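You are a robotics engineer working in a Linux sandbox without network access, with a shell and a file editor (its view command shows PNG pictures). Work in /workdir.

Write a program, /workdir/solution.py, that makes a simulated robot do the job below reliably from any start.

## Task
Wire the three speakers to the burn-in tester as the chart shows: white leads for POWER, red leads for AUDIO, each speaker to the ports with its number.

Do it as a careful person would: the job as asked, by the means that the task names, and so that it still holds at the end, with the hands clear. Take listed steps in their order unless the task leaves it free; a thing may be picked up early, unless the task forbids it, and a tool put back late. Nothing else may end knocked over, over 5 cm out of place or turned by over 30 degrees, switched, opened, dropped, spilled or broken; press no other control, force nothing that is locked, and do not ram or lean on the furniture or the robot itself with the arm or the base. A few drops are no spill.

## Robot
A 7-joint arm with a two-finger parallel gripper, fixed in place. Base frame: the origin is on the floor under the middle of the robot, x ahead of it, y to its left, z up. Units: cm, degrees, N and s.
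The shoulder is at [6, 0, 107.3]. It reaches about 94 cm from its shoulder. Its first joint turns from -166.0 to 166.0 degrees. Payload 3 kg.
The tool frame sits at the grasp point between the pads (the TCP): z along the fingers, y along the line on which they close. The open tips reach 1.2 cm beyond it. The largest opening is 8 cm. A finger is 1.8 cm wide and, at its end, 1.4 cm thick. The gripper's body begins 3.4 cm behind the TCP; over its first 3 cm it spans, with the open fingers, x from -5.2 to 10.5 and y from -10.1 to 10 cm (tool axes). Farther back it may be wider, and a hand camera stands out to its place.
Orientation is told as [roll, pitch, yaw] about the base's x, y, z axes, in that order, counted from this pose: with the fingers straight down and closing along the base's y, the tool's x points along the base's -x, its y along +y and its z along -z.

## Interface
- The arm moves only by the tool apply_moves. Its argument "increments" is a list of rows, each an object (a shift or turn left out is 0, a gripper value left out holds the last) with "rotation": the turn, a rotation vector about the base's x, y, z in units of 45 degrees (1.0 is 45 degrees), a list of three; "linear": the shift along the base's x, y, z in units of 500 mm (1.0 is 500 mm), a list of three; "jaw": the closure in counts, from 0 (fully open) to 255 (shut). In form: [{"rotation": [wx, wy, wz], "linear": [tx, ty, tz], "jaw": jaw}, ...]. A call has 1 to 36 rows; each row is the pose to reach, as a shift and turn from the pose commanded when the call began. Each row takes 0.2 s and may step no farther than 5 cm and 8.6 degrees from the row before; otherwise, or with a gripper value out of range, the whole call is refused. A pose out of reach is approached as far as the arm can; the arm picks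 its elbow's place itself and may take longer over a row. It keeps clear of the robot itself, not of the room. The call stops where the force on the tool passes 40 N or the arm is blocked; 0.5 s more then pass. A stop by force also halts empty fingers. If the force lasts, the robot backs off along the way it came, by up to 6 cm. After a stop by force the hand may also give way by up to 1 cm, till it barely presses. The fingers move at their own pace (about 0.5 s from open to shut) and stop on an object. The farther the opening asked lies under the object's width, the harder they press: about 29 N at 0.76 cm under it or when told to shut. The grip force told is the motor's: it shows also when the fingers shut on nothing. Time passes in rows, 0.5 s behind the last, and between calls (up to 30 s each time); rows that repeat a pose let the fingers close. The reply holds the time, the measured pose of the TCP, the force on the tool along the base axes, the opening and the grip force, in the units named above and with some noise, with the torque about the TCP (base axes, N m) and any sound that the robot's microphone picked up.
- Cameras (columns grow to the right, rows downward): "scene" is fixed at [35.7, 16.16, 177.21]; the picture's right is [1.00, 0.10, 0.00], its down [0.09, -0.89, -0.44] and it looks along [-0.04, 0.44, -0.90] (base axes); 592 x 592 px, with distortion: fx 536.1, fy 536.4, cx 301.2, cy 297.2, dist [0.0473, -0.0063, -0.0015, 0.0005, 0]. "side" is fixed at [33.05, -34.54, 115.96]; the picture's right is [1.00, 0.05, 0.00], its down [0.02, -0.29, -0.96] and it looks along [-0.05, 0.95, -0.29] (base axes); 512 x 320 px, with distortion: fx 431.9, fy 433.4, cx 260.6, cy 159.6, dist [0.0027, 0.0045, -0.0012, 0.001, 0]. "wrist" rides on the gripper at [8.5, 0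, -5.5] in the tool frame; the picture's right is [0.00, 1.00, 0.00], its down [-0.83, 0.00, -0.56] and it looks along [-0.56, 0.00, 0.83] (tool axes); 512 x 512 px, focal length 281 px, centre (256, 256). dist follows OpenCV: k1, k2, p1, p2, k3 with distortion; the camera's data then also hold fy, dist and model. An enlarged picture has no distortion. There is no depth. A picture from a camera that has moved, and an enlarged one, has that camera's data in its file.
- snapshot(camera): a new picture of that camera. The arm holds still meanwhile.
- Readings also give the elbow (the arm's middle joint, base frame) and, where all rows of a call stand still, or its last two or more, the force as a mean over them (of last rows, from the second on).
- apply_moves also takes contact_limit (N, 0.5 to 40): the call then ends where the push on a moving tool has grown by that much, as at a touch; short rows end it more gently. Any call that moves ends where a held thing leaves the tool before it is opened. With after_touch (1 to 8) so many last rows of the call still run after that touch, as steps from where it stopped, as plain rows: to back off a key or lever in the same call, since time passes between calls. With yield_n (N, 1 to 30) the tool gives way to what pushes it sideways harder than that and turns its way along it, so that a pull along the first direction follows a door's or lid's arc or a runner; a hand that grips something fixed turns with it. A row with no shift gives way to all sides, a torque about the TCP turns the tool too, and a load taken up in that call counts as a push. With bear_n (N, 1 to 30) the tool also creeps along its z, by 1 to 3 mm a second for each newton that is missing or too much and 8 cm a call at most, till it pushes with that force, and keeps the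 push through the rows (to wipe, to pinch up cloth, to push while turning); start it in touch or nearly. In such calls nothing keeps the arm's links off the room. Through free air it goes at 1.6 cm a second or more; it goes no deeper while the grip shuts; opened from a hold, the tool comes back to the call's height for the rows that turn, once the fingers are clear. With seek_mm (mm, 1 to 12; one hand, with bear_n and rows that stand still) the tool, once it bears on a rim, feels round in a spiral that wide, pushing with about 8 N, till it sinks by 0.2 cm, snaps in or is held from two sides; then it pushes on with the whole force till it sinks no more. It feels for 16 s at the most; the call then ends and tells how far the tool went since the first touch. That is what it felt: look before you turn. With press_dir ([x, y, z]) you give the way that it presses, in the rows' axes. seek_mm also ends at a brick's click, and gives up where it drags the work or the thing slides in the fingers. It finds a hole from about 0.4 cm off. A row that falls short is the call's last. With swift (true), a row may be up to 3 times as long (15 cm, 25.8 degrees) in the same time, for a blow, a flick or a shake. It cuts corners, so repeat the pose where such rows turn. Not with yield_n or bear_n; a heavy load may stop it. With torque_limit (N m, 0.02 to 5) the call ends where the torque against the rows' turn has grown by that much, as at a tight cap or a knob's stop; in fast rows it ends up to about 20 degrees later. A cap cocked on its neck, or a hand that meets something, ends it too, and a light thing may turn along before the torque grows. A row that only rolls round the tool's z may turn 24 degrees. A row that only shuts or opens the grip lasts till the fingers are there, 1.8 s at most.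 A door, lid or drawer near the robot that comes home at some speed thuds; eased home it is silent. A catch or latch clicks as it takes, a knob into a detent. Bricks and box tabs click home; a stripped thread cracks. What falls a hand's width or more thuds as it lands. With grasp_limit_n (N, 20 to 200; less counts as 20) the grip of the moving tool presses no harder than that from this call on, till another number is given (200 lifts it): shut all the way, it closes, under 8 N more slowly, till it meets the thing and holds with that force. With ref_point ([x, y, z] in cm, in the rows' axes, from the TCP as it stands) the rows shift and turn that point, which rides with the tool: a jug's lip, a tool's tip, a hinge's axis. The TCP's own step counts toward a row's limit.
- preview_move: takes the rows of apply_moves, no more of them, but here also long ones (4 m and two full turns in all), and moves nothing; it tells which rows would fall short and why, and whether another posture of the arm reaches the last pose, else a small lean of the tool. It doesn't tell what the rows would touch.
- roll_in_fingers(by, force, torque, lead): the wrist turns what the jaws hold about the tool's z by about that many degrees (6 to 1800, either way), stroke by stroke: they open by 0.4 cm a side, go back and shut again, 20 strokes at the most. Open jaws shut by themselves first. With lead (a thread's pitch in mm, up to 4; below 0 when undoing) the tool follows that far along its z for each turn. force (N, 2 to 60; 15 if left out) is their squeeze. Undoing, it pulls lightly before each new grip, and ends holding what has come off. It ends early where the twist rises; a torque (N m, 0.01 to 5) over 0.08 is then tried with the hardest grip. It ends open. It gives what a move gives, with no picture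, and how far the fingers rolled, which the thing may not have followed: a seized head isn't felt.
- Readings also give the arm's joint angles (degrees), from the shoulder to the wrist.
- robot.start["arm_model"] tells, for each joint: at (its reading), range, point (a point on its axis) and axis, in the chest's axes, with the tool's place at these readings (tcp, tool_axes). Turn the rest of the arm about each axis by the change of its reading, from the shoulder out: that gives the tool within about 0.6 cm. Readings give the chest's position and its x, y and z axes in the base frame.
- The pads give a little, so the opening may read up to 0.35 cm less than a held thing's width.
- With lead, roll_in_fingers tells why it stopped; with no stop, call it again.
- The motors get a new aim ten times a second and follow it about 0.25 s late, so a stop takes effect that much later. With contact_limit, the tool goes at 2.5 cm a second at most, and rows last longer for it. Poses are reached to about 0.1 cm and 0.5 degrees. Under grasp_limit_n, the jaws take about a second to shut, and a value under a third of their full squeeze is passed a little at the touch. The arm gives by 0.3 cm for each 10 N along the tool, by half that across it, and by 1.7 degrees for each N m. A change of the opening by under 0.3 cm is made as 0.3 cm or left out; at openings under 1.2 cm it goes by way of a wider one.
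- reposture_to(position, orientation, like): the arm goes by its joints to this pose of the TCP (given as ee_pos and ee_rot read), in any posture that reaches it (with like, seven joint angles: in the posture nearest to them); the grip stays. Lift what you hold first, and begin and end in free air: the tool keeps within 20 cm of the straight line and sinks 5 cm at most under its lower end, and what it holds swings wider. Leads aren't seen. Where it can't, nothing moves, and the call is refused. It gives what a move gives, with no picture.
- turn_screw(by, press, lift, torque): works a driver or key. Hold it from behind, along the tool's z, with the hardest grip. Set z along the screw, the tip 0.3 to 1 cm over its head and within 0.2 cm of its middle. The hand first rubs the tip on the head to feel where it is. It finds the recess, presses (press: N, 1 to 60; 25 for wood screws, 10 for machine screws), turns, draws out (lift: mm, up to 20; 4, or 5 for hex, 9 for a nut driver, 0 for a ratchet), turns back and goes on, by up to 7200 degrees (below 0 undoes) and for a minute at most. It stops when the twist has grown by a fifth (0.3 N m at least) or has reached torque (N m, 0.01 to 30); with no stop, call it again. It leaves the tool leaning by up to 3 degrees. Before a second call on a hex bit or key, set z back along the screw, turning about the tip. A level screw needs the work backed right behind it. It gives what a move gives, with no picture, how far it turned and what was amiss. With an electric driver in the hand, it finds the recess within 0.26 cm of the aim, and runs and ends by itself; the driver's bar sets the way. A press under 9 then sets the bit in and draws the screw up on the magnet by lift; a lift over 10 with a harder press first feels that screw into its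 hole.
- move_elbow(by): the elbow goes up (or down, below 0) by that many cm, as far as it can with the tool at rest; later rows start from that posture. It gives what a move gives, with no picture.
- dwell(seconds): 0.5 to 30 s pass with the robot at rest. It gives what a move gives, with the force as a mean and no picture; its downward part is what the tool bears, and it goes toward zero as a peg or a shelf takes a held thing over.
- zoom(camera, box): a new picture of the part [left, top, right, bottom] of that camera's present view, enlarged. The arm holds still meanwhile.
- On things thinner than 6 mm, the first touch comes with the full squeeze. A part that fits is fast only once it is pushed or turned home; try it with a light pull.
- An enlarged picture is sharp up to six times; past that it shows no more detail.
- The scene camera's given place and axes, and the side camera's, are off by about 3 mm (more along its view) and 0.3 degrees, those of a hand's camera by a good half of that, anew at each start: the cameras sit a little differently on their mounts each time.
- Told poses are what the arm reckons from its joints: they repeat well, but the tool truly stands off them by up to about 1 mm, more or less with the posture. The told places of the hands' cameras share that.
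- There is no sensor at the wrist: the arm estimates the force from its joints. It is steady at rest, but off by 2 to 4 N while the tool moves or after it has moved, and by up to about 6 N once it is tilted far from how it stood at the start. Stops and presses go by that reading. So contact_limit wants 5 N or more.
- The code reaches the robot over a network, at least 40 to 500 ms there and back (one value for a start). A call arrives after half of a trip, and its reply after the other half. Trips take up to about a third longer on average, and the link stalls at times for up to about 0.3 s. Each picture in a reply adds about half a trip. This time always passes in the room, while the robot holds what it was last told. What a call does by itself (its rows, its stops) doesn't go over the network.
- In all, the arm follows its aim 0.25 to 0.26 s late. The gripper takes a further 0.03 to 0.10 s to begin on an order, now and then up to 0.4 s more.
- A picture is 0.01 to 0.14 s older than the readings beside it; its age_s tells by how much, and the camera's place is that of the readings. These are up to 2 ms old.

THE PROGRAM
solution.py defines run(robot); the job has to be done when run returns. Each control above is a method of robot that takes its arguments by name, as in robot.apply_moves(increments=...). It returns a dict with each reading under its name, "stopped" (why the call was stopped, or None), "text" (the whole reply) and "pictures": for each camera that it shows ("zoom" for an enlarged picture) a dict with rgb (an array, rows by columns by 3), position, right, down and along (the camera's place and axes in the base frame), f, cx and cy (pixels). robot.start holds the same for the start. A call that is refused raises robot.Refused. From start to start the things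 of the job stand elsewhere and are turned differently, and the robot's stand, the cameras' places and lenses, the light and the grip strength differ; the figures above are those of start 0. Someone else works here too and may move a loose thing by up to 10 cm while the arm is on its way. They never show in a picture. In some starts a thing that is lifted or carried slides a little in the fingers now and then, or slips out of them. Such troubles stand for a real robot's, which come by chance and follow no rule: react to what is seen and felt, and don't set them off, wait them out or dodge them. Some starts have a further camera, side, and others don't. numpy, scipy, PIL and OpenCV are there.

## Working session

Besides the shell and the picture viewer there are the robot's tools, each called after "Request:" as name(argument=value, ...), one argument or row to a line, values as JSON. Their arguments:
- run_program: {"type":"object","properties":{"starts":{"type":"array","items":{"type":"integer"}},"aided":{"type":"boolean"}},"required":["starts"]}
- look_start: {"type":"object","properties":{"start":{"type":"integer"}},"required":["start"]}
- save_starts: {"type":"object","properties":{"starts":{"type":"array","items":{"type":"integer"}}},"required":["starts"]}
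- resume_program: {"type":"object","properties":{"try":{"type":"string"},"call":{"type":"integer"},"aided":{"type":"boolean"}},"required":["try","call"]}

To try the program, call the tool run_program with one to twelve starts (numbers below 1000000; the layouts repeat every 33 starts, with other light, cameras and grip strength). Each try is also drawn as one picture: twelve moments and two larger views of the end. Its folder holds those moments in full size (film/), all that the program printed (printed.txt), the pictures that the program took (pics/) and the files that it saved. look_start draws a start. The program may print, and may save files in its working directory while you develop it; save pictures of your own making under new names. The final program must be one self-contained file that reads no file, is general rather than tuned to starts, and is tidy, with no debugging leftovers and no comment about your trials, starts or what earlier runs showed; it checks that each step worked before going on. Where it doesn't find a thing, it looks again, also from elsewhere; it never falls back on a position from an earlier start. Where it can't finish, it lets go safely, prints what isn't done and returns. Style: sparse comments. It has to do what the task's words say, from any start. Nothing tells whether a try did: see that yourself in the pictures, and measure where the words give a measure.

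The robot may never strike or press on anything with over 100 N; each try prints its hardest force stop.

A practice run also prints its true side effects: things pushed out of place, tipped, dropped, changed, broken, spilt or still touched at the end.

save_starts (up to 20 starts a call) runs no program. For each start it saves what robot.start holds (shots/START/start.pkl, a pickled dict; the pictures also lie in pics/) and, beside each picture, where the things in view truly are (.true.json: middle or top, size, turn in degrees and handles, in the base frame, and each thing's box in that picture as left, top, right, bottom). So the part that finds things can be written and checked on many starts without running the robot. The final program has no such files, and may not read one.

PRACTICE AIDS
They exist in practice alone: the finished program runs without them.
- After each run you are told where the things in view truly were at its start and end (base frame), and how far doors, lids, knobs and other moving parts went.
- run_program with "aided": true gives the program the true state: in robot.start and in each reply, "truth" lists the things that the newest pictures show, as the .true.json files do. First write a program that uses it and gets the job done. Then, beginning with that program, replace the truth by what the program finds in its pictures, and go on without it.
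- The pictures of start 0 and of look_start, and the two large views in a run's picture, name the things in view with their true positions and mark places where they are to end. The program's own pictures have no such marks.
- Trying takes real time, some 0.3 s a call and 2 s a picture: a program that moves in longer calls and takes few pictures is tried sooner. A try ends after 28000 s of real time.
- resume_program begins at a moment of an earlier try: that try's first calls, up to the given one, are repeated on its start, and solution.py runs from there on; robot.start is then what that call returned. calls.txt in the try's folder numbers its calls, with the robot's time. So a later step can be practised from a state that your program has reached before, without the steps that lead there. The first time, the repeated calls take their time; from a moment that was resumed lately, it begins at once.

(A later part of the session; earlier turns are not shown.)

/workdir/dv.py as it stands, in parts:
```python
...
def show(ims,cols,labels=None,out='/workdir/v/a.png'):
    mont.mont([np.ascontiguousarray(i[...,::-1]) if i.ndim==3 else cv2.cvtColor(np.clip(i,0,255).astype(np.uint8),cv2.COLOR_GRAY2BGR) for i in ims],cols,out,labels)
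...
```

```bash
cd /workdir && cat src/50_plan.py src/30_tester.py
```

```text
# ---------------------------------------------------------------- planning

HIGH_ABOVE, HOVER = 27.0, 12.0
PICK = {"tester": (32.0, 2.4), "speaker": (20.0, 2.0)}  # lean of the hand; grasp point behind the plug's front
PLUG_IN_LEAN = {"tester": 34.0, "speaker": 20.0}

HAND_POINTS = np.array(
    [(x, y, z) for x, z in ((-2.0, -3.4), (2.0, -3.4), (-3.2, -8), (3.2, -8)) for y in np.linspace(-10.3, 10.3, 15)]
    + [(x, y, z) for x, z in ((-5.3, -4.55), (-3.6, -4.55), (-5.3, -8.2), (7.55, -6.35), (9.7, -5.05), (11.1, -7.0), (5.5, -9))
       for y in (-1.3, 1.3)]
    + [(6 * np.cos(a), 6 * np.sin(a), z) for a in np.arange(0, 6.2, np.pi / 6) for z in (-11, -14.5, -18)]
    + [(x, s * y, z) for x in (-1, 1) for s in (-1, 1) for y, z in ((2.7, 1.2), (3.9, -2.3))])


def tip_height(lean):
    """Height of the TCP when the finger tips touch the mat."""
    a = np.radians(lean)
    return 1.2 * np.cos(a) + 0.85 * np.sin(a)


def nearer(xy):
    """The hand comes in high from the robot's side, which spares reach."""
    return vec(xy[0], min(xy[1], 0.75 * xy[1] - 5))


class Room:
    """Heights of what stands on the bench, with a margin round it."""
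    CORNER, STEP = vec(-70, -70), 0.5

    def __init__(self, survey, plugged):
        x, y = self.CORNER[:, None, None] + self.STEP * np.mgrid[:240, :320][::-1]
        self.height = np.zeros(x.shape, np.float32)
        xy = np.stack([x, y], -1)
        solid = survey.read(survey.solid.astype(np.float32), xy) > 0.5
        red = survey.read(survey.rgb[..., 0] / (survey.rgb[..., 1] + 1), xy) > 1.6
        labels, count = ndimage.label(solid)
        for i in range(1, count + 1):
            self.height[labels == i] = 4.5 if red[labels == i].mean() > 0.5 else 10
        blocks = [(0, 19.8, 2, 10, 1.5), (0, 17.5, 0, 12, 6.2), (0, 17.1, 0, 8, 16.4), (0, 32, 11.5, 60, 70), (0, 99, 22, 60, 70),
                  (75, 25.5, -26, 60, 12)] + [(p[0], 0.8, -4, 0, p[2] + 0.4) for p in plugged]
        for middle, half, near, far, top in blocks:
            self.height = np.maximum(self.height, top * ((abs(x - middle) <= half) & (y >= near) & (y <= far)))
        self.height = cv2.dilate(self.height.astype(np.float32), disc(1))
        self.height[self.height > 0] += 0.3
        self.loops = [p[0] for p in plugged if p[2] == HIGH]

    def top(self, xy):
        i = np.clip(np.round((xy - self.CORNER) / self.STEP).astype(int), 0, np.array(self.height.shape[::-1]) - 1)
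        return self.height[i[..., 1], i[..., 0]]

    def hits(self, p, r):
        points = p[..., None, :] + HAND_POINTS @ np.swapaxes(r, -1, -2)
        top = self.top(points[..., :2])
        return ((top > 0) & (points[..., 2] < top)).any(-1)

    def among_loops(self, points, reach):
        """Whether any of these points lies among the loops that hang from the speakers."""
        x, y, z = np.reshape(points, (-1, 3)).T
        return any(((abs(x - middle) < 9) & (y > -reach) & (z < HIGH + 2)).any() for middle in self.loops)

    def brushes_loops(self, stops):
        return self.among_loops([p + HAND_POINTS @ r.T for p, r in route(stops)], 13)

    def blocks(self, stops):
        path = [stops[0]] + [pose for a, b in zip(stops, stops[1:]) for pose in between(*a, *b, 1.5, 4)]
        return self.hits(np.array([p for p, _ in path]), np.array([r for _, r in path])).any()


def grasp_pose(at, heading, side):
    lean, back = PICK[side]
    return raised(at + (BODY / 2 - back) * direction(heading), tip_height(lean)), hand(heading, lean)


def tip_rise(view, p, r, kind, side):
    """How far a held plug's tip stands above where it would if it lay level, from how its ends show between the fingers."""
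    lean, back = PICK[side]
    axes, floor = r @ hand(0, lean).T, tip_height(lean)

    def outline(x, y, z, outward):
        start = p + axes @ vec(x, y, z - floor)
        strip = view.sample(grid(start, axes[:, 0], outward * axes[:, 2], (-0.05, 0.05), (-0.55, 0.6), 0.01)).mean(1)
        tone = strip[:, 0] - strip[:, 1] if kind == "red" else strip.mean(1)
        dark = np.argmax(tone < tone.min() + max(14, 0.3 * (np.median(tone[:15]) - tone.min())))
        if dark >= 3 and ndimage.gaussian_filter1d(tone, 1.5, order=1)[max(0, dark - 4):dark + 2].min() < -2:
            return outward * (dark * 0.01 - 0.55)
    front = outline(0, back, THICK[kind], 1)
    if front is None or abs(front) > 0.34:
        raise Trouble("the plug has shifted in the fingers")
    corners = [outline(s * (WIDTH[kind] / 2 - 0.27), back - BODY, 0, -1) for s in (1, -1) if kind != "red"]
    rear = max([c for c in corners if c is not None and abs(c - front) < 0.3], default=None)
    note('inhand', kind, front, rear)
    front -= 0.04
    rear = min(0.5 * front, 0.06 - 0.7 * front) if rear is None else rear - 0.08
    if kind == "wide" and rear - front > 0.045:  # nose down: the front hides behind the rear
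        front = min(front, 0.0)
    return front + (front - rear) * TIP[kind] / BODY


def crowding(survey, end, ends, side):
    """How much of other leads lies on or by a plug, where the fingers or the hand's camera would come down."""
    plug, half = end.plug, WIDTH[end.plug.kind] / 2
    fingers = patch(np.arange(-1.9, 0.3, 0.1), [s * (half + d) for s in (1, -1) for d in np.arange(0.45, 2.0, 0.1)])
    flanks = patch(np.arange(0.3, 1.3 + TIP[plug.kind], 0.1), [s * (half + d) for s in (1, -1) for d in (0.45, 0.6)])
    other = survey.ink["white" if plug.kind == "red" else "red"]
    on_top = survey.read(other, placed(plug.at, plug.heading, patch(np.arange(-2, 1.0, 0.1), np.arange(-half, half, 0.1))))
    beside = survey.read(survey.leads, placed(plug.at, plug.heading, np.r_[fingers, flanks]))
    count = (beside > 0.6).sum() + (on_top > 0.6).sum()
    for stranger in (e for e in ends if e.plug and not end.same_lead(e)):
        ahead, left = plug.local(resample(stranger.line, 0.05)).T
        count += ((abs(ahead + 0.8) < 1.1) & (abs(left) < half + 0.5)).sum()
        count += 30 * (side == "tester" and np.linalg.norm(stranger.plug.at - plug.point(-12)) < 2.3)
    return count * 0.01


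def show_pose(port, side):
    """Holding a plug up to the camera, with a speaker's black face behind it."""
    speaker = min(SPEAKERS, key=lambda x: abs(x - port[0]))
    return vec(speaker + np.copysign(2.5, port[0] - speaker), -7.0, 13.9 if side == "tester" else 15.3), hand(0, PLUG_IN_LEAN[side])


# For each of the tester's ports: where a hanging lead is let down, so that the six free ends fan out.
LAYING = np.array([(-33, -7), (-30, -11.3), (-24, -15.6), (23, -14.5), (30, -10.5), (35, -6)])


CARRYING = ((34, 0), (15, 0), (0, 0), (45, 40))  # lean and outward turn of the hand up there, to suit the arm's reach


def laying_stops(index, lean, outward):
    x, y = LAYING[index]
    side = np.sign(x)
    heading = -side * max(outward, 15 * (index == 0))
    return [(vec(x, y, 34), hand(heading, lean)), (vec(x - 2 * side, y, 26), hand(-side * outward, lean)),
            (vec(x - 12 * side, 0.5 * y - 4, 17), hand(0, (lean + PLUG_IN_LEAN["tester"]) / 2))]


def laid_course(index):
    """About where the lead of a port comes to lie."""
    x, (far, y) = TESTER_PORTS[index][1][0], LAYING[index]
    return resample(np.array([(x, -3), (1.05 * x, -12), (0.7 * x + 0.3 * far, 0.4 * y - 15), (0.97 * far, y - 7)]), 0.5)


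class Job:
    """Taking one plug to one port."""

    def __init__(self, end, side, index, port):
        self.end, self.side, self.index, self.port = end, side, index, port
        self.posture, self.carrying = None, CARRYING[0]

    def stops(self, plug):
        """From above the plug, down to it, and on to showing it to the camera."""
        p, r = grasp_pose(plug.at, plug.heading, self.side)
        lean, clear = PLUG_IN_LEAN[self.side], min(p[1], -12.5)
        stops = [(raised(nearer(p), HIGH_ABOVE), r), (raised(p[:2], HOVER), r), (p, r), (p + 2.5 * Z, r)]
        if p[1] > clear + 1:
            stops.append((vec(p[0], clear, 6.5), r))
        if self.side == "tester":
            lean = self.carrying[0]
            stops.append((vec(p[0], clear, 22), hand(plug.heading, min(lean, PICK[self.side][0]))))
            rest = laying_stops(self.index, *self.carrying)
            stops.append((vec(0.6 * p[0] + 0.4 * rest[0][0][0], clear, 32), hand(plug.heading / 2, lean)))
        else:
            rest = [(vec(np.clip(p[0], self.port[0] - 8, self.port[0] + 8), max(clear, -15.0), 12), hand(0, lean))]
            stops.append(((stops[-1][0] + rest[0][0]) / 2 + 2 * Z, hand(plug.heading / 2, lean)))
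        return stops + rest + [show_pose(self.port, self.side)]

    def plan(self, arm, room, plug):
        """The strain on the arm; infinite if the hand would hit something."""
        best = np.inf, None, CARRYING[0]
        for self.carrying in CARRYING if self.side == "tester" else CARRYING[:1]:
            stops = self.stops(plug)
            if best[0] < 12 or room.blocks(stops[:-1]):
                continue
            r = stops[-1][1]
            stops += [(self.port + vec(0, -6, 0), r), (self.port + vec(0, -2, 1), r), (vec(self.port[0], -10, HIGH_ABOVE), r)]
            strain, posture = arm.best_posture(stops)
            if strain < best[0] - 3:
                best = strain, posture, self.carrying
        strain, self.posture, self.carrying = best
        return strain


def wrist_place(arm, p, r):
    """Where the wrist is, from the shoulder."""
    return p - Kinematics.HAND[2] * r[..., 2] - (arm.kin.shoulder - arm.origin) @ arm.axes


def stretch(arm, p, r):
    """How far the arm has to reach at the least, from its shoulder to its wrist joint."""
    x, y, z = np.moveaxis((wrist_place(arm, p, r)[..., None, :] @ r)[..., 0, :], -1, 0)
    return np.hypot(np.hypot(x, y) + Kinematics.HAND[0], z)


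class Goodness:
    """How far a plug's pose lies inside (above 0) or outside the poses from which it can be taken, in cm."""

    def __init__(self, arm, room, survey, side):
        self.corner, self.step = vec(-46, -34, -180), vec(1.5, 1.5, 10)
        x, y, heading = self.corner[:, None, None, None] + self.step[:, None, None, None] * np.mgrid[:66, :31, :36]
        p, r = grasp_pose(np.stack([x, y], -1), heading, side)
        bearing = heading - heading_of(wrist_place(arm, p, r))
        reach = stretch(arm, p, r)
        good = (~room.hits(p, r) & (reach < 66.5) & (bearing > 4 * np.maximum(0, 42 - reach) - 125) & (abs(heading) < 140)
                & (x > survey.mat_edge[0] + 2) & (y > survey.mat_edge[1]))
        depth = [ndimage.distance_transform_edt(m, sampling=(1.5, 1.5, 1.2)) for m in (good, ~good)]
        self.depth = depth[0] - depth[1]

    def __call__(self, at, heading):
        index = (np.concatenate([at, wrap(heading)[..., None]], -1) - self.corner) / self.step
        return ndimage.map_coordinates(self.depth, np.moveaxis(index, -1, 0), order=1, mode="nearest")


def resting_shapes(port):
    """Natural ways for a loose lead to lie, or one that comes from this port: points 1 cm apart, from the plug back."""
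    if port is None:
        x, y, heading = np.mgrid[-20:31:2.5, -21:-7:2, -120:121:15].reshape(3, -1)
        return placed(np.c_[x, y], heading, patch(-np.arange(31), [0]))
    bend, middle = np.mgrid[-140:141:14, 7:20:2].reshape(2, -1, 1)
    courses = 180 + bend * ramp(np.arange(28), middle - 7, middle + 7)
    return (root(port) + np.cumsum(direction(courses), 1))[:, ::-1]


def root(port):
    return TESTER_PORTS[port][1][:2] - (0, BODY + NECK)


class Hold:
    """A grip on a lead, so many cm from a plug; the course is the cable's way toward that plug once it is gripped."""

    def __init__(self, cost, link, at, course, flip, lean, gap):
        self.cost, self.link, self.at, self.course, self.flip, self.lean, self.gap = cost, link, at, course, flip, lean, gap

    def pose(self, xy, height=0.0, swing=0.0, roll=0.0):
        course = self.course + swing
        rolled = turn(2, course) @ turn(1, roll) @ turn(2, -course)
        return raised(xy, tip_height(self.lean) + height), rolled @ hand(course + self.flip, self.lean)

    def release(self, xy, swing, twist):
        """Letting go on the mat, or from a rolled hand as low as its body allows."""
        return self.pose(xy, 6.8 * bool(twist), swing, twist)


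class Shift:
    """Lifting a lead and laying it down in a new shape, in which its plug can be taken."""

    def __init__(self, cost, end, hold, shape, swing, roots, outcome, twist):
        self.cost, self.end, self.hold, self.tied, self.outcome, self.posture = cost, end, hold, bool(roots), outcome, None
        self.twist = twist
        at, goal, length = hold.at, shape[hold.link], len(shape) - hold.link
        clear = vec(at[0], min(at[1], -12.5))
        if roots:
            lift, anchor = min(8, length / 3.5), np.mean(roots, 0)
            way = [(at, 2.5, 0), ((at + clear) / 2, lift, 0), ((clear + goal) / 2, lift, swing / 2), (goal, lift, swing)]
            way = [(anchor + (xy - anchor) * min(1, 0.85 * length / np.linalg.norm(xy - anchor)), z, s) for xy, z, s in way]
        else:
            tail, ahead = shape[-1], unit(goal - shape[-1])
            way = [(at, 2.5, 0), (clear, 5, 0), (clear, 0.7 * length, 0), ((clear + tail + 7 * ahead) / 2, length + 1, swing / 2)]
            way += [(tail + d * ahead, z, swing) for d, z in ((7, length + 1), (9, length - 6), (0.62 * length, 0.5 * length))]
        way = [(nearer(at), HIGH_ABOVE, 0), (at, HOVER, 0), (at, 0, 0)] + way + [(goal, 8 if twist else 2.5, swing, twist / 2)]
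        self.stops = [hold.pose(*stop) for stop in way]
        self.stops += [hold.release(goal, swing, twist), hold.pose(goal, HOVER + 6 * bool(twist), swing)]


def raking_stops(at):
    """Shut fingers come down between the tester and a lead at its foot, and draw that lead out."""
    r = hand(0, PLUG_IN_LEAN["tester"])
    p = vec(at[0], min(at[1] + 1.1, -2.2), tip_height(PLUG_IN_LEAN["tester"]))
    return [(p + vec(0, y, z), r) for y, z in ((-7, HIGH_ABOVE), (-1.5, 5), (0, 0), (-1, 0), (-9, 0), (-8.5, 3))]


class ShiftPlanner:
    """Finds shifts of one lead, which may come from any of these ports, or is loose if there are none."""

    def __init__(self, arm, room, survey, goodness, ends, end, ports):
        self.arm, self.room, self.survey, self.end, self.roots = arm, room, survey, end, [root(port) for port in ports]
        strangers = [e for e in ends if not end.same_lead(e)]
        lines = [np.concatenate([[(99, 99)]] + [resample(e.line, 0.2) for e in group])
                 for group in (strangers, [e for e in strangers if not e.loose])]
        self.others, self.tied_others = cKDTree(np.r_[self.other_ink(), lines[0]]), cKDTree(lines[1])
        self.shapes = shapes = np.concatenate([resting_shapes(port) for port in ports or [None]])
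        self.headings = heading_of(shapes[:, 0] - shapes[:, 2])
        self.depth, self.space = goodness(shapes[:, 0], self.headings), self.others.query(shapes)[0]
        plugs = cKDTree([e.plug.at for e in strangers if e.plug] + [(99, 99)])
        self.clutter = (0.06 * (self.space < 1).sum(1) + 0.3 * (plugs.query(shapes)[0] < 2.5).sum(1)
                        + np.maximum(0, survey.mat_edge + (2.5 if ports else 4.5) - shapes).sum((1, 2))
                        + (room.top(shapes[:, :26 if ports else None]) > 0).sum(1))
        for other, surely in end.over if ports else ():
            if other.port is not None:  # lifted across a lead that lies on it, it would wind round that one
                self.clutter += 25 * surely * (self.left_of(other, shapes[:, 0]) != self.left_of(other, end.line[0]))

    def left_of(self, other, points):
        anchor = np.mean(self.roots + [root(other.port)], 0)
        return heading_of(anchor - points) < heading_of(anchor - other.line[0])

    def other_ink(self):
        survey = self.survey
        inked = np.c_[survey.x[::2, ::2].ravel(), survey.y[::2, ::2].ravel()][survey.leads[::2, ::2].ravel() > 0.6]
        inked = inked[cKDTree(resample(self.end.line, 0.2)).query(inked)[0] > 0.45]
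        for plug in filter(None, (self.end.plug, self.end.mate)):
            ahead, left = plug.local(inked).T
            inked = inked[(abs(ahead - 0.3) > 2.7) | (abs(left) > WIDTH[plug.kind] / 2 + 0.35)]
        return inked

    def shun(self, plug, weight, radius):
        """Counts against the shapes that leave the plug about like this one."""
        apart = np.hypot(np.linalg.norm(self.shapes[:, 0] - plug.at, axis=1), wrap(self.headings - plug.heading) / 8)
        self.clutter += weight * np.exp(-(apart / radius) ** 2)

    def holds(self, chain, plug, failures):
        courses = np.unwrap(heading_of(chain[:-1] - chain[1:])[::-1] % 360, period=360)[::-1]
        for link in [0] * (plug is not None) + [4, 5, 6, 7, 8, 10, 12, 14, 16, 18]:
            if link > len(chain) - 9:
                break
            at, course = chain[link], courses[max(link - 1, 0):link + 1].mean()
            if link and self.survey.read(self.survey.leads, at[None])[0] < 0.5 or at[1] < self.survey.mat_edge[1] - 1.5:
                continue
            found, tried = [], sum(np.linalg.norm(at - f) < 2.5 for f in failures)
            for askew, spare in itertools.product((0, 25, -25, 45, -45, 62, -62)[:7 if link else 5], (2.2, 1.1)):
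                gap = (0.4 if link else WIDTH[plug.kind]) + spare + 1.8 * np.tan(np.radians(abs(askew)))
                feet = placed(at, course + askew, patch((-0.8, 0, 0.8), np.linspace(-gap / 2 - 1.3, gap / 2 + 1.3, 17)))
                cost = (0.3 * link + (askew / 28) ** 2 - 0.2 * spare + 5 * tried + 6 * (self.others.query(feet)[0].min() < 0.3)
                        + 30 * (self.tied_others.query(feet)[0].min() < 0.4) + 30 * self.room.among_loops(raised(at, 0), 10))
                for flip, lean in () if self.room.top(feet).any() else itertools.product((0, 180), (0, 15, 30)):
                    hold = Hold(cost + lean / 20, link, at, course + askew, flip, lean, gap)
                    if not self.room.hits(*hold.pose(at)) and stretch(self.arm, *hold.pose(at)) < 71:
                        found.append(hold)
            for flip in (0, 180):
                best = {(h.course, h.lean): h for h in sorted(found, key=lambda h: -h.cost) if h.flip == flip}
                yield from sorted(best.values(), key=lambda h: h.cost)[:2]

    def layings(self, hold, toll=0.0, far_end=False, twist=0.0):
        """A few good ways to lay the lead down from this hold."""
        shapes = self.shapes[:, ::-1] if far_end else self.shapes
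        doubt, goals = 2.5 * far_end + 0.2 * hold.link, shapes[:, hold.link]
        course = heading_of(shapes[:, max(hold.link - 1, 0)] - shapes[:, hold.link + 1])
        swings = course % 360 - hold.course if self.roots else wrap(course - hold.course)
        cost = (toll + hold.cost + 2.5 * far_end + self.clutter + np.maximum(0, 3.5 + doubt - self.depth) + abs(swings) / 80
                + 1.5 * np.maximum(0, 4 + doubt / 2 - self.space[:, :3].min(1)) + 0.03 * np.linalg.norm(goals - hold.at, axis=1))
        for place in self.roots:
            cost += 99 * (np.linalg.norm(goals - place, axis=1) > 0.89 * (28 - hold.link))
            cost += abs(heading_of(place - goals) - heading_of(place - hold.at)) / 20 / len(self.roots)
        best = np.argsort(cost)[:400]
        pose = hold.release(goals[best], swings[best], twist)
        best = best[~self.room.hits(*pose) & (stretch(self.arm, *pose) < 69) & (cost[best] < 90)]
        varied = np.r_[np.unique(self.headings[best] // 40, return_index=True)[1], 3, 10]
        outcomes = {i: Plug("red", self.shapes[i, 0], self.headings[i]) for i in best[np.unique(varied[varied < len(best)])]}
        return [Shift(cost[i], self.end, hold, shapes[i], swings[i], self.roots, plug, twist) for i, plug in outcomes.items()]

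    def options(self, failures, toll):
        chain = resample(self.end.line, 1.0)
        found = [shift for hold in self.holds(chain, self.end.plug, failures) for shift in self.layings(hold, toll)]
        if self.end.mate and not self.roots:
            found += [shift for hold in self.holds(chain[::-1], self.end.mate, failures) for shift in self.layings(hold, toll, True)]
        return found

    def untwistings(self, failures, twist):
        """Shifts by the cable, which leave the plug free to roll, or by the plug from a rolled hand."""
        holds = self.holds(resample(self.end.line, 1.0), self.end.plug, failures)
        return [shift for hold in holds if (hold.link == hold.lean == 0 if twist else hold.link)
                for shift in self.layings(hold, twist=twist)]


# ---------------------------------------------------------------- the tester
# Its frame: x to the right along its face, y into it, z up from the mat.

BUTTONS, BUTTON_SPAN = vec(-1.7, 2.6, 15.3), 22.4


def find_buttons(view, level):
    """The tester's origin and yaw from the speakers' row of three orange buttons at about this level, or None."""
    hsv = cv2.cvtColor(view.rgb, cv2.COLOR_RGB2HSV)
    _, _, stats, centres = cv2.connectedComponentsWithStats(cv2.inRange(hsv, (8, 140, 110), (19, 255, 255)))
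    blobs = [i for i in np.argsort(-stats[:, 4])[:25] if i and stats[i, 4] > 8]
    best = None
    for a, b, c in itertools.permutations([view.hit(centres[i], 2, level) for i in blobs], 3):
        span, right = np.linalg.norm(a - c), unit(c - a)
        miss = abs(span - BUTTON_SPAN) / 2 + np.linalg.norm(a + c - 2 * b)
        inward = np.cross(Z, right)
        if miss < 2.5 and (best is None or miss < best[0]) and inward @ b > 0:
            middle = view.p + (b - view.p) * BUTTON_SPAN / span
            best = miss, middle - np.c_[right, inward, Z] @ BUTTONS, np.degrees(np.arctan2(right[1], right[0]))
    return best and best[1:]


HOLE = {"wide": (1.3, 0.55), "slim": (0.95, 0.38), "red": (0.45, 0.45)}
LOW, HIGH = 3.1, 9.9
TESTER_PORTS = [("wide", vec(x, 0, LOW)) for x in (-13.1, -8.5, -3.9)] + [("red", vec(x, 0, LOW)) for x in (3.9, 8.5, 13.1)]
GROUPS = {"white": (0, 1, 2), "red": (5, 4, 3)}  # the ports in the order in which they are filled
SPEAKERS = (-11.2, 0.0, 11.2)
TESTER_OUTLINE = np.array([(s * x, y, z) for s in (1, -1) for x, y, z in
                           ((17.2, 0, 0), (19.7, 4, 0), (17.2, 0, 6), (16.5, 0, 17), (17, 14, 17))])


def plug_kind(side, index):
    return "red" if index in GROUPS["red"] else "wide" if side == "tester" else "slim"


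def port_place(side, index):
    kind, place = TESTER_PORTS[index]
    return place if side == "tester" else vec(SPEAKERS[index % 3] + (1.9 if kind == "red" else -1.9), 0, HIGH)


def find_hole(view, kind, guess, reach):
    """The middle of a port on the face's plane near the guess, and how well it matches."""
    step, rim = 0.02, 0.06
    half = vec(*HOLE[kind]) / 2 + rim
    span = np.round((half + 0.14) / step) * step
    xz = np.abs(grid(0 * X, X, Z, (-span[0], span[0]), (-span[1], span[1]), step)[..., ::2])
    outside = np.linalg.norm(xz, axis=2) - half[0] if kind == "red" else (xz - half).max(2)
    pattern = np.clip(outside / 0.04 + 0.5, 0, 1).astype(np.float32)
    wide = span + reach
    red = view.sample(grid(guess, X, Z, (-wide[0], wide[0]), (-wide[1], wide[1]), step))[..., 0].astype(np.float32)
    label = np.percentile(red, 75)
    _, score, _, at = cv2.minMaxLoc(cv2.matchTemplate(np.clip(red, 0.6 * label, 0.92 * label), pattern, cv2.TM_CCOEFF_NORMED))
    return guess + vec(at[0] * step - reach, 0, at[1] * step - reach), score


def gap_shade(view, kind, port):
    """Seen from above: the darkest line where a plug meets its port, against the label. The hole's rim shows if it is not home."""
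    half = HOLE[kind][0] / 2
    red = view.sample(grid(port, X, Z, (-half, half), (-0.3, 1.0), 0.02))[..., 0].mean(1)
    return red[:40].min() / np.median(red[-12:])


def fit_tester(views):
    """Shift and yaw of the tester against the working frame, from its six ports."""
    sights = []
    for view, (kind, port) in itertools.product(views, TESTER_PORTS):
        if view.shows(port, 45):
            place, score = find_hole(view, kind, port, 1.0)
            if score > 0.75:
                sights.append((view, port, view.pixel(place)))
    if len({port[0] for _, port, _ in sights}) < 4:
        raise Trouble("the tester's ports are not in sight")
    fit = least_squares(lambda x: np.concatenate([v.pixel(x[:3] + turn(2, x[3]) @ port) - uv for v, port, uv in sights]),
                        np.zeros(4), loss="soft_l1")
    return fit.x[:3], fit.x[3]
```

```bash
cd /workdir && ls runs | tail -30; ls runs/053_start301 | head; head -5 runs/053_start301/calls.txt; wc -l runs/053_start301/calls.txt; cat t33.py t27.py mkres.py
```

```text
050_start240
050_start242
050_start245
050_start246
050_start248
051_start246
052_start249
052_start251
052_start253
052_start254
052_start255
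052_start257
052_start258
052_start262
052_start263
052_start273
052_start277
052_start279
053_start300
053_start301
053_start302
053_start303
053_start304
053_start305
053_start306
053_start307
053_start308
053_start309
053_start310
053_start311
calls.txt
film
film.png
pics
printed.txt
solution.py
1 1.8 s reposture_to
2 2.0 s snapshot
3 3.5 s reposture_to
4 5.4 s apply_moves
5 5.6 s zoom
1164 runs/053_start301/calls.txt
# surveys of a final-build run, from its saved pictures: t33.py RUN i0 i1
from dv import *
run=sys.argv[1]; fs=sorted(glob.glob('runs/%s/pics/*zoom.json'%run),key=lambda f:int(os.path.basename(f).split('_')[0]))
D=[(f,json.load(open(f))) for f in fs]
hi=[(f,d) for f,d in D if d['position'][2]>125]
groups=[]
for f,d in hi:
    n=int(os.path.basename(f).split('_')[0])
    if groups and n==groups[-1][-1][0]+1 and np.allclose(d['position'],groups[-1][-1][2]['position'],atol=0.05): groups[-1].append((n,f,d))
    else: groups.append([(n,f,d)])
print(len(groups),[g[0][0] for g in groups])
ims=[];lab=[]
for i in eval('[%s]'%sys.argv[2]):
    g=groups[i]; im=cv2.imread(g[2][1][:-4]+'png')[::-1,::-1,::-1]; ims.append(cv2.resize(np.ascontiguousarray(im[60:460]),None,fx=0.75,fy=0.75,interpolation=cv2.INTER_AREA)); lab.append('%d pic%d'%(i,g[0][0]))
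show(ims,4,lab)
from dv import *
run=sys.argv[1]
L=load(run,['held','hole','regrip'])
ims=[];lab=[]
for e in L:
    if int(sys.argv[2])<=e['n']<=int(sys.argv[3]):
        v=e['a'][0]; ims.append(cv2.resize(v.rgb,(300,300))); lab.append('%d %s'%(e['n'],e['tag']))
show(ims[:24],6,lab[:24])
# usage: mkres.py RUN survey_index  -> writes res.py (state literals), prints the call to resume at
import sys,re
from dv import *
run,i=sys.argv[1],int(sys.argv[2]); L=load(run,['survey','calibrated']); cal=L[0]; e=L[1+i]
st=pickle.load(open('shots/%d/start.pkl'%(int(run.split('start')[1])%33),'rb'))
t=[float(re.match(r'\d+ t(\d+)',l).group(1)) for l in open('runs/%s/log.txt'%run) if l.startswith('%d t'%e['n']) and ' survey' in l][0]
calls=[l.split() for l in open('runs/%s/calls.txt'%run)]
c=[x for x in calls if float(x[1])<=t+0.5 and x[3]=='reposture_to'][-1]; print('resume at',c,'t',t)
S=dict(origin=e['origin'].tolist(),axes=e['axes'].tolist(),done={k:sorted(v) for k,v in e['done'].items()},mat=e['mat_edge'].tolist(),shift=cal['a'][0].tolist(),
       model={k:np.array(v).tolist() for k,v in st['arm_model'].items() if k in('point','range')})
open('res.py','w').write('''
S=%r
class Fake:
    def __init__(s,robot): s.r=robot; s.start=dict(robot.start,arm_model=S['model'],pictures=robot.snapshot(camera='wrist')['pictures'])
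    def __getattr__(s,k): return getattr(s.r,k)
def resumed(robot):
    w=_W[0]=Wiring(Fake(robot)); a=w.arm; a.origin,a.axes,a.mount_shift=np.array(S['origin']),np.array(S['axes']),np.array(S['shift']); a.read(a.reply)
    w.done={k:set(v) for k,v in S['done'].items()}; w.mat_edge=np.array(S['mat']); w.find_tester=w.calibrate=lambda:None
    return w
def run(robot):
    w=resumed(robot); w.ROUNDS=globals().get('NR',20)
    try: w.work(); print('DONE',sum(map(len,w.done.values())))
    except Exception:
        import traceback; print(traceback.format_exc()[-600:])
'''%S)
```

```bash
cd /workdir && cat dv.py dbg.py build.sh final.py; cat runs/053_start301/printed.txt | head -30; sed -n '1020,1075p' runs/053_start301/calls.txt | tr '\n' ';'; ls runs/053_start301/pics | wc -l; ls runs/053_start301/pics | tail -8; ls runs/053_start301/film
```

```text
import pickle,glob,sys,json,os,time,mont
for _f in sorted(glob.glob('/workdir/src/*.py')): exec(compile(open(_f).read(),_f,'exec'))
np.set_printoptions(precision=2,suppress=True,linewidth=200)
def asview(d):
    v=View.__new__(View); v.__dict__.update(d); return v
def loadlog(run):
    o,M,log=pickle.load(open(run+'/log.pkl','rb'))
    return o,M,[(l[0],asview(l[1]))+l[2:] if isinstance(l[1],dict) and 'rgb' in l[1] else l for l in log]
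def show(ims,cols,labels=None,out='/workdir/v/a.png'):
    mont.mont([np.ascontiguousarray(i[...,::-1]) if i.ndim==3 else cv2.cvtColor(np.clip(i,0,255).astype(np.uint8),cv2.COLOR_GRAY2BGR) for i in ims],cols,out,labels)
def _rv(x):
    if isinstance(x,dict) and x.get('_view'):
        d=dict(x); d['rgb']=cv2.imdecode(d['rgb'],1); return asview(d)
    if isinstance(x,list): return [_rv(v) for v in x]
    return x
def load(run,tags=None):
    if not run.startswith('runs'): run='runs/'+run
    out=[]
    with open('/workdir/'+run+'/log.pkl','rb') as f:
        while True:
            try: e=pickle.load(f)
            except EOFError: break
            if tags is None or e['tag'] in tags: e['a']=_rv(e['a']); out.append(e)
    return out
def asplug(d): return d and Plug(d['kind'],d['at'],d['heading'],d['score'])
def surveys(run):
    for e in load(run,['survey']):
        yield e, Map(e['a'][2],(-42,50),(-29,10),0.08,e['mat_edge'])
def drawmap(m,ends,scale=0.7):
    im=np.clip(m.rgb,0,255).astype(np.uint8).copy()
    for d in ends:
        d=d if isinstance(d,dict) else dict(vars(d),plug=d.plug and vars(d.plug))
        col=(0,255,0) if d['margin']>4 else (255,255,0)
        cv2.polylines(im,[(m.cell(np.array(d.get('line',d.get('cable'))))).astype(np.int32)],False,col,1)
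        if d['plug']:
            p=asplug(d['plug']); c=m.cell(p.at).astype(int); t=m.cell(p.point(2.5)).astype(int)
            cv2.line(im,tuple(map(int,c)),tuple(map(int,t)),(0,0,0),2)
    im=im[::-1].copy()
    for d in ends:
        d=d if isinstance(d,dict) else dict(vars(d),plug=d.plug and vars(d.plug))
        if d['plug']:
            c=m.cell(d['plug']['at']).astype(int); cv2.putText(im,'%s%s:%.0f'%(d['plug']['kind'][0],'' if d['port'] is None else d['port'],d['margin']),(int(c[0])+10,int(im.shape[0]-c[1])-10),0,0.6,(255,255,0),2)
    return cv2.resize(im,None,fx=scale,fy=scale,interpolation=cv2.INTER_AREA)


import pickle, time, os
np.set_printoptions(precision=2,suppress=True,linewidth=200)
_n=[0]; _W=[None]
def _plain(x):
    if isinstance(x,Map): return None
    if isinstance(x,View): return dict(vars(x),rgb=cv2.imencode('.png',x.rgb)[1],_view=1)
    if isinstance(x,(Plug,End)): return {k:_plain(v) for k,v in vars(x).items()}
    if isinstance(x,(list,tuple)): return [_plain(v) for v in x]
    return x
def note(tag,*a):
    w=_W[0]; arm=w.arm; extra=None
    if tag in TRUTH and 'truth' in w.robot.start:
        t=w.robot.snapshot(camera='wrist').get('truth')
        if t: extra=[(x['name'].split()[0],(vec(*x['centre'])-arm.origin)@arm.axes,wrap(x['yaw']-rotvec(arm.axes)[2]),x['tilt'],x.get('foot_top_z')) for x in t if 'plug' in x['name']]
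    txt=[x for x in a if isinstance(x,(str,int,float,np.ndarray,np.number,np.bool_,dict,type(None)))]
    if tag=='survey': txt=['%s%s@%s:%.0f'%(e.plug.kind[0] if e.plug else '?','' if e.port is None else e.port,e.plug.at.round() if e.plug else '',e.margin) for e in a[1]]
    if tag=='close': txt=[(p.at-a[2].at,round(p.heading-a[2].heading)) for p in a[3]]
    with open('log.txt','a') as f: print('%d t%.0f'%(_n[0],arm.reply['time_s']),tag,*[('%.2f'%x if isinstance(x,float) else x) for x in txt],file=f)
    with open('log.pkl','ab') as f: pickle.dump(dict(n=_n[0],tag=tag,a=_plain(a),p=arm.p,r=arm.r,q=arm.q,width=arm.width,truth=extra,origin=arm.origin,axes=arm.axes,done={k:set(v) for k,v in w.done.items()},mat_edge=w.mat_edge,shoulder=arm.kin.shoulder),f)
    _n[0]+=1
TRUTH=('close','held','pushed')
def run(robot):
    _W[0]=Wiring(robot)
    try:
        _W[0].work(); print('DONE',sum(map(len,_W[0].done.values())))
    except Exception:
        import traceback
        with open('log.txt','a') as f: f.write(traceback.format_exc())
        print('CRASH',traceback.format_exc().splitlines()[-1])
#!/bin/sh
cd /workdir; cat src/*.py dbg.py "$@" > solution.py; python3 -c "import ast;ast.parse(open('/workdir/solution.py').read())"
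import ast,glob,re
src=''.join(open(f).read() for f in sorted(glob.glob('/workdir/src/*.py')))
tree=ast.parse(src); lines=src.split('\n'); drop=set()
isnote=lambda n: isinstance(n,ast.Expr) and isinstance(n.value,ast.Call) and getattr(n.value.func,'id','')=='note'
for n in ast.walk(tree):
    if isnote(n) or isinstance(n,ast.If) and all(map(isnote,n.body)) and not n.orelse: drop|=set(range(n.lineno,n.end_lineno+1))
    if isinstance(n,ast.FunctionDef) and n.name=='note': drop|=set(range(n.lineno,n.end_lineno+3))
out='\n'.join(l for i,l in enumerate(lines,1) if i not in drop)
out=out.replace("except (Trouble, self.robot.Refused) as trouble:","except (Trouble, self.robot.Refused):")
out=out.replace("self.margin, self.sure = margin, margin > 4","self.sure = margin > 4")
ast.parse(out); assert 'note' not in out
open('/workdir/solution.py','w').write(out); print(out.count('\n'),'lines; longest',max(map(len,out.split('\n'))))
Not done: the POWER lead 2 is not in the speaker.
1020 1551.6 s apply_moves;1021 1552.8 s reposture_to;1022 1555.9 s apply_moves;1023 1557.0 s apply_moves;1024 1559.1 s apply_moves;1025 1560.3 s reposture_to;1026 1561.4 s apply_moves;1027 1562.6 s apply_moves;1028 1563.6 s apply_moves;1029 1564.7 s reposture_to;1030 1565.9 s apply_moves;1031 1567.0 s apply_moves;1032 1568.0 s apply_moves;1033 1569.2 s reposture_to;1034 1570.3 s apply_moves;1035 1571.5 s apply_moves;1036 1572.5 s apply_moves;1037 1573.7 s reposture_to;1038 1574.9 s apply_moves;1039 1576.0 s apply_moves;1040 1577.1 s apply_moves;1041 1578.2 s reposture_to;1042 1579.4 s apply_moves;1043 1580.5 s apply_moves;1044 1581.5 s apply_moves;1045 1582.7 s reposture_to;1046 1583.8 s apply_moves;1047 1584.9 s apply_moves;1048 1586.0 s apply_moves;1049 1587.1 s reposture_to;1050 1588.2 s apply_moves;1051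 1589.4 s apply_moves;1052 1590.4 s apply_moves;1053 1591.5 s reposture_to;1054 1592.7 s apply_moves;1055 1593.8 s apply_moves;1056 1594.8 s apply_moves;1057 1596.0 s reposture_to;1058 1597.1 s apply_moves;1059 1598.3 s apply_moves;1060 1599.3 s apply_moves;1061 1600.4 s reposture_to;1062 1601.5 s apply_moves;1063 1602.7 s apply_moves;1064 1603.7 s apply_moves;1065 1604.8 s reposture_to;1066 1606.0 s apply_moves;1067 1607.1 s apply_moves;1068 1608.1 s apply_moves;1069 1609.3 s reposture_to;1070 1610.4 s apply_moves;1071 1611.6 s apply_moves;1072 1612.6 s apply_moves;1073 1613.7 s reposture_to;1074 1614.9 s apply_moves;1075 1616.0 s apply_moves;378
908_zoom.json
908_zoom.png
911_zoom.json
911_zoom.png
918_zoom.json
918_zoom.png
920_zoom.json
920_zoom.png
00_0s.png
01_52s.png
02_86s.png
03_172s.png
04_284s.png
05_394s.png
06_605s.png
07_788s.png
08_972s.png
09_1200s.png
10_1401s.png
11_1716s.png
```

```bash
cd /workdir && ls runs/053_start301/pics | grep png | sed 's/.png//' | sort -n | tr '\n' ' '; echo; sed -n '905,1020p' runs/053_start301/calls.txt | awk '{printf "%s %s %s; ",$1,$2,$4}'; cat runs/053_start301/pics/920_zoom.json
```

```text
000_scene 000_side 000_wrist 002_wrist 006_zoom 007_zoom 009_zoom 011_zoom 014_zoom 016_zoom 020_zoom 021_zoom 022_zoom 026_zoom 034_zoom 036_zoom 086_zoom 087_zoom 088_zoom 089_zoom 093_zoom 101_zoom 103_zoom 127_zoom 128_zoom 129_zoom 133_zoom 140_zoom 142_zoom 164_zoom 165_zoom 166_zoom 182_zoom 183_zoom 184_zoom 188_zoom 195_zoom 197_zoom 248_zoom 249_zoom 250_zoom 253_zoom 260_zoom 262_zoom 286_zoom 287_zoom 288_zoom 291_zoom 298_zoom 300_zoom 326_zoom 327_zoom 328_zoom 329_zoom 344_zoom 345_zoom 346_zoom 347_zoom 348_zoom 351_zoom 358_zoom 360_zoom 384_zoom 385_zoom 386_zoom 389_zoom 396_zoom 398_zoom 417_zoom 418_zoom 419_zoom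 423_zoom 429_zoom 431_zoom 455_zoom 456_zoom 457_zoom 460_zoom 467_zoom 469_zoom 492_zoom 493_zoom 494_zoom 498_zoom 504_zoom 506_zoom 535_zoom 536_zoom 537_zoom 540_zoom 546_zoom 548_zoom 593_zoom 594_zoom 595_zoom 598_zoom 607_zoom 608_zoom 609_zoom 624_zoom 625_zoom 626_zoom 641_zoom 642_zoom 643_zoom 646_zoom 652_zoom 654_zoom 694_zoom 695_zoom 696_zoom 711_zoom 712_zoom 713_zoom 716_zoom 722_zoom 724_zoom 749_zoom 750_zoom 751_zoom 753_zoom 754_zoom 755_zoom 756_zoom 757_zoom 758_zoom 759_zoom 760_zoom 761_zoom 762_zoom 763_zoom 771_zoom 772_zoom 773_zoom 776_zoom 777_zoom 778_zoom 779_zoom 780_zoom 781_zoom 782_zoom 783_zoom 784_zoom 785_zoom 786_zoom 797_zoom 798_zoom 799_zoom 814_zoom 815_zoom 816_zoom 819_zoom 828_zoom 829_zoom 830_zoom 844_zoom 845_zoom 846_zoom 850_zoom 859_zoom 860_zoom 861_zoom 875_zoom 876_zoom 877_zoom 880_zoom 890_zoom 891_zoom 892_zoom 906_zoom 907_zoom 908_zoom 911_zoom 918_zoom 920_zoom 1005_zoom 1006_zoom 1007_zoom 1009_zoom 1010_zoom 1011_zoom 1012_zoom 1013_zoom 1014_zoom 1015_zoom 1016_zoom 1017_zoom 1018_zoom 1019_zoom 
905 1384.1 apply_moves; 906 1385.2 apply_moves; 907 1386.3 apply_moves; 908 1387.4 apply_moves; 909 1388.6 apply_moves; 910 1389.9 apply_moves; 911 1391.0 apply_moves; 912 1392.1 apply_moves; 913 1393.3 apply_moves; 914 1394.4 apply_moves; 915 1395.5 apply_moves; 916 1396.7 apply_moves; 917 1397.8 apply_moves; 918 1398.9 apply_moves; 919 1400.3 apply_moves; 920 1401.4 apply_moves; 921 1402.6 apply_moves; 922 1403.7 apply_moves; 923 1404.8 apply_moves; 924 1406.0 apply_moves; 925 1407.3 apply_moves; 926 1408.4 apply_moves; 927 1409.5 apply_moves; 928 1410.7 apply_moves; 929 1411.8 apply_moves; 930 1412.9 apply_moves; 931 1414.0 apply_moves; 932 1415.2 apply_moves; 933 1416.3 apply_moves; 934 1417.4 apply_moves; 935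 1418.6 apply_moves; 936 1419.7 apply_moves; 937 1421.3 apply_moves; 938 1422.7 apply_moves; 939 1424.0 apply_moves; 940 1425.2 apply_moves; 941 1426.5 apply_moves; 942 1427.6 apply_moves; 943 1429.4 apply_moves; 944 1432.7 reposture_to; 945 1432.9 zoom; 946 1433.2 zoom; 947 1433.6 zoom; 948 1436.5 reposture_to; 949 1436.8 zoom; 950 1437.1 zoom; 951 1437.5 zoom; 952 1437.9 zoom; 953 1438.2 zoom; 954 1438.6 zoom; 955 1438.9 zoom; 956 1439.3 zoom; 957 1439.6 zoom; 958 1440.0 zoom; 959 1440.3 zoom; 960 1445.4 reposture_to; 961 1447.1 apply_moves; 962 1448.7 apply_moves; 963 1451.9 apply_moves; 964 1453.1 apply_moves; 965 1454.6 apply_moves; 966 1456.0 apply_moves; 967 1457.5 apply_moves; 968 1459.8 apply_moves; 969 1461.3 reposture_to; 970 1464.4 apply_moves; 971 1465.6 apply_moves; 972 1467.6 apply_moves; 973 1468.9 reposture_to; 974 1471.7 apply_moves; 975 1472.9 apply_moves; 976 1474.6 apply_moves; 977 1475.9 reposture_to; 978 1478.9 apply_moves; 979 1480.1 apply_moves; 980 1481.6 apply_moves; 981 1482.9 reposture_to; 982 1485.9 apply_moves; 983 1487.0 apply_moves; 984 1488.6 apply_moves; 985 1489.8 reposture_to; 986 1492.8 apply_moves; 987 1493.9 apply_moves; 988 1495.7 apply_moves; 989 1497.0 reposture_to; 990 1500.1 apply_moves; 991 1501.2 apply_moves; 992 1502.8 apply_moves; 993 1504.0 reposture_to; 994 1507.1 apply_moves; 995 1508.3 apply_moves; 996 1509.8 apply_moves; 997 1511.0 reposture_to; 998 1514.4 apply_moves; 999 1515.6 apply_moves; 1000 1517.1 apply_moves; 1001 1518.3 reposture_to; 1002 1521.1 apply_moves; 1003 1522.2 apply_moves; 1004 1523.8 apply_moves; 1005 1525.0 reposture_to; 1006 1528.0 apply_moves; 1007 1529.2 apply_moves; 1008 1530.9 apply_moves; 1009 1532.2 reposture_to; 1010 1534.9 apply_moves; 1011 1536.0 apply_moves; 1012 1537.6 apply_moves; 1013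 1538.8 reposture_to; 1014 1541.6 apply_moves; 1015 1542.8 apply_moves; 1016 1544.6 apply_moves; 1017 1545.8 reposture_to; 1018 1548.5 apply_moves; 1019 1549.6 apply_moves; 1020 1551.6 apply_moves; {"position": [23.29, 53.15, 85.93], "right": [-0.7048, 0.7094, -0.0002], "down": [0.4157, 0.4133, 0.8101], "along": [0.5748, 0.571, -0.5862], "f": 1408.9, "cx": 261.0, "cy": -512.0, "age_s": 0.096}
```

```bash
cd /workdir && cat > t34.py <<'E'
from dv import *
run=sys.argv[1]; ids=eval('[%s]'%sys.argv[2]); sz=int(sys.argv[3]) if len(sys.argv)>3 else 340
ims=[cv2.resize(cv2.imread(glob.glob('runs/%s/pics/%03d_*.png'%(run,i))[0])[...,::-1],(sz,sz)) for i in ids]
show(ims,int(sys.argv[4]) if len(sys.argv)>4 else 4,[str(i) for i in ids])
E
python3 t34.py 053_start301 "498,504,506,540,546,548,646,652,654,911,918,920" 330 3
```

```text
(no output)
```

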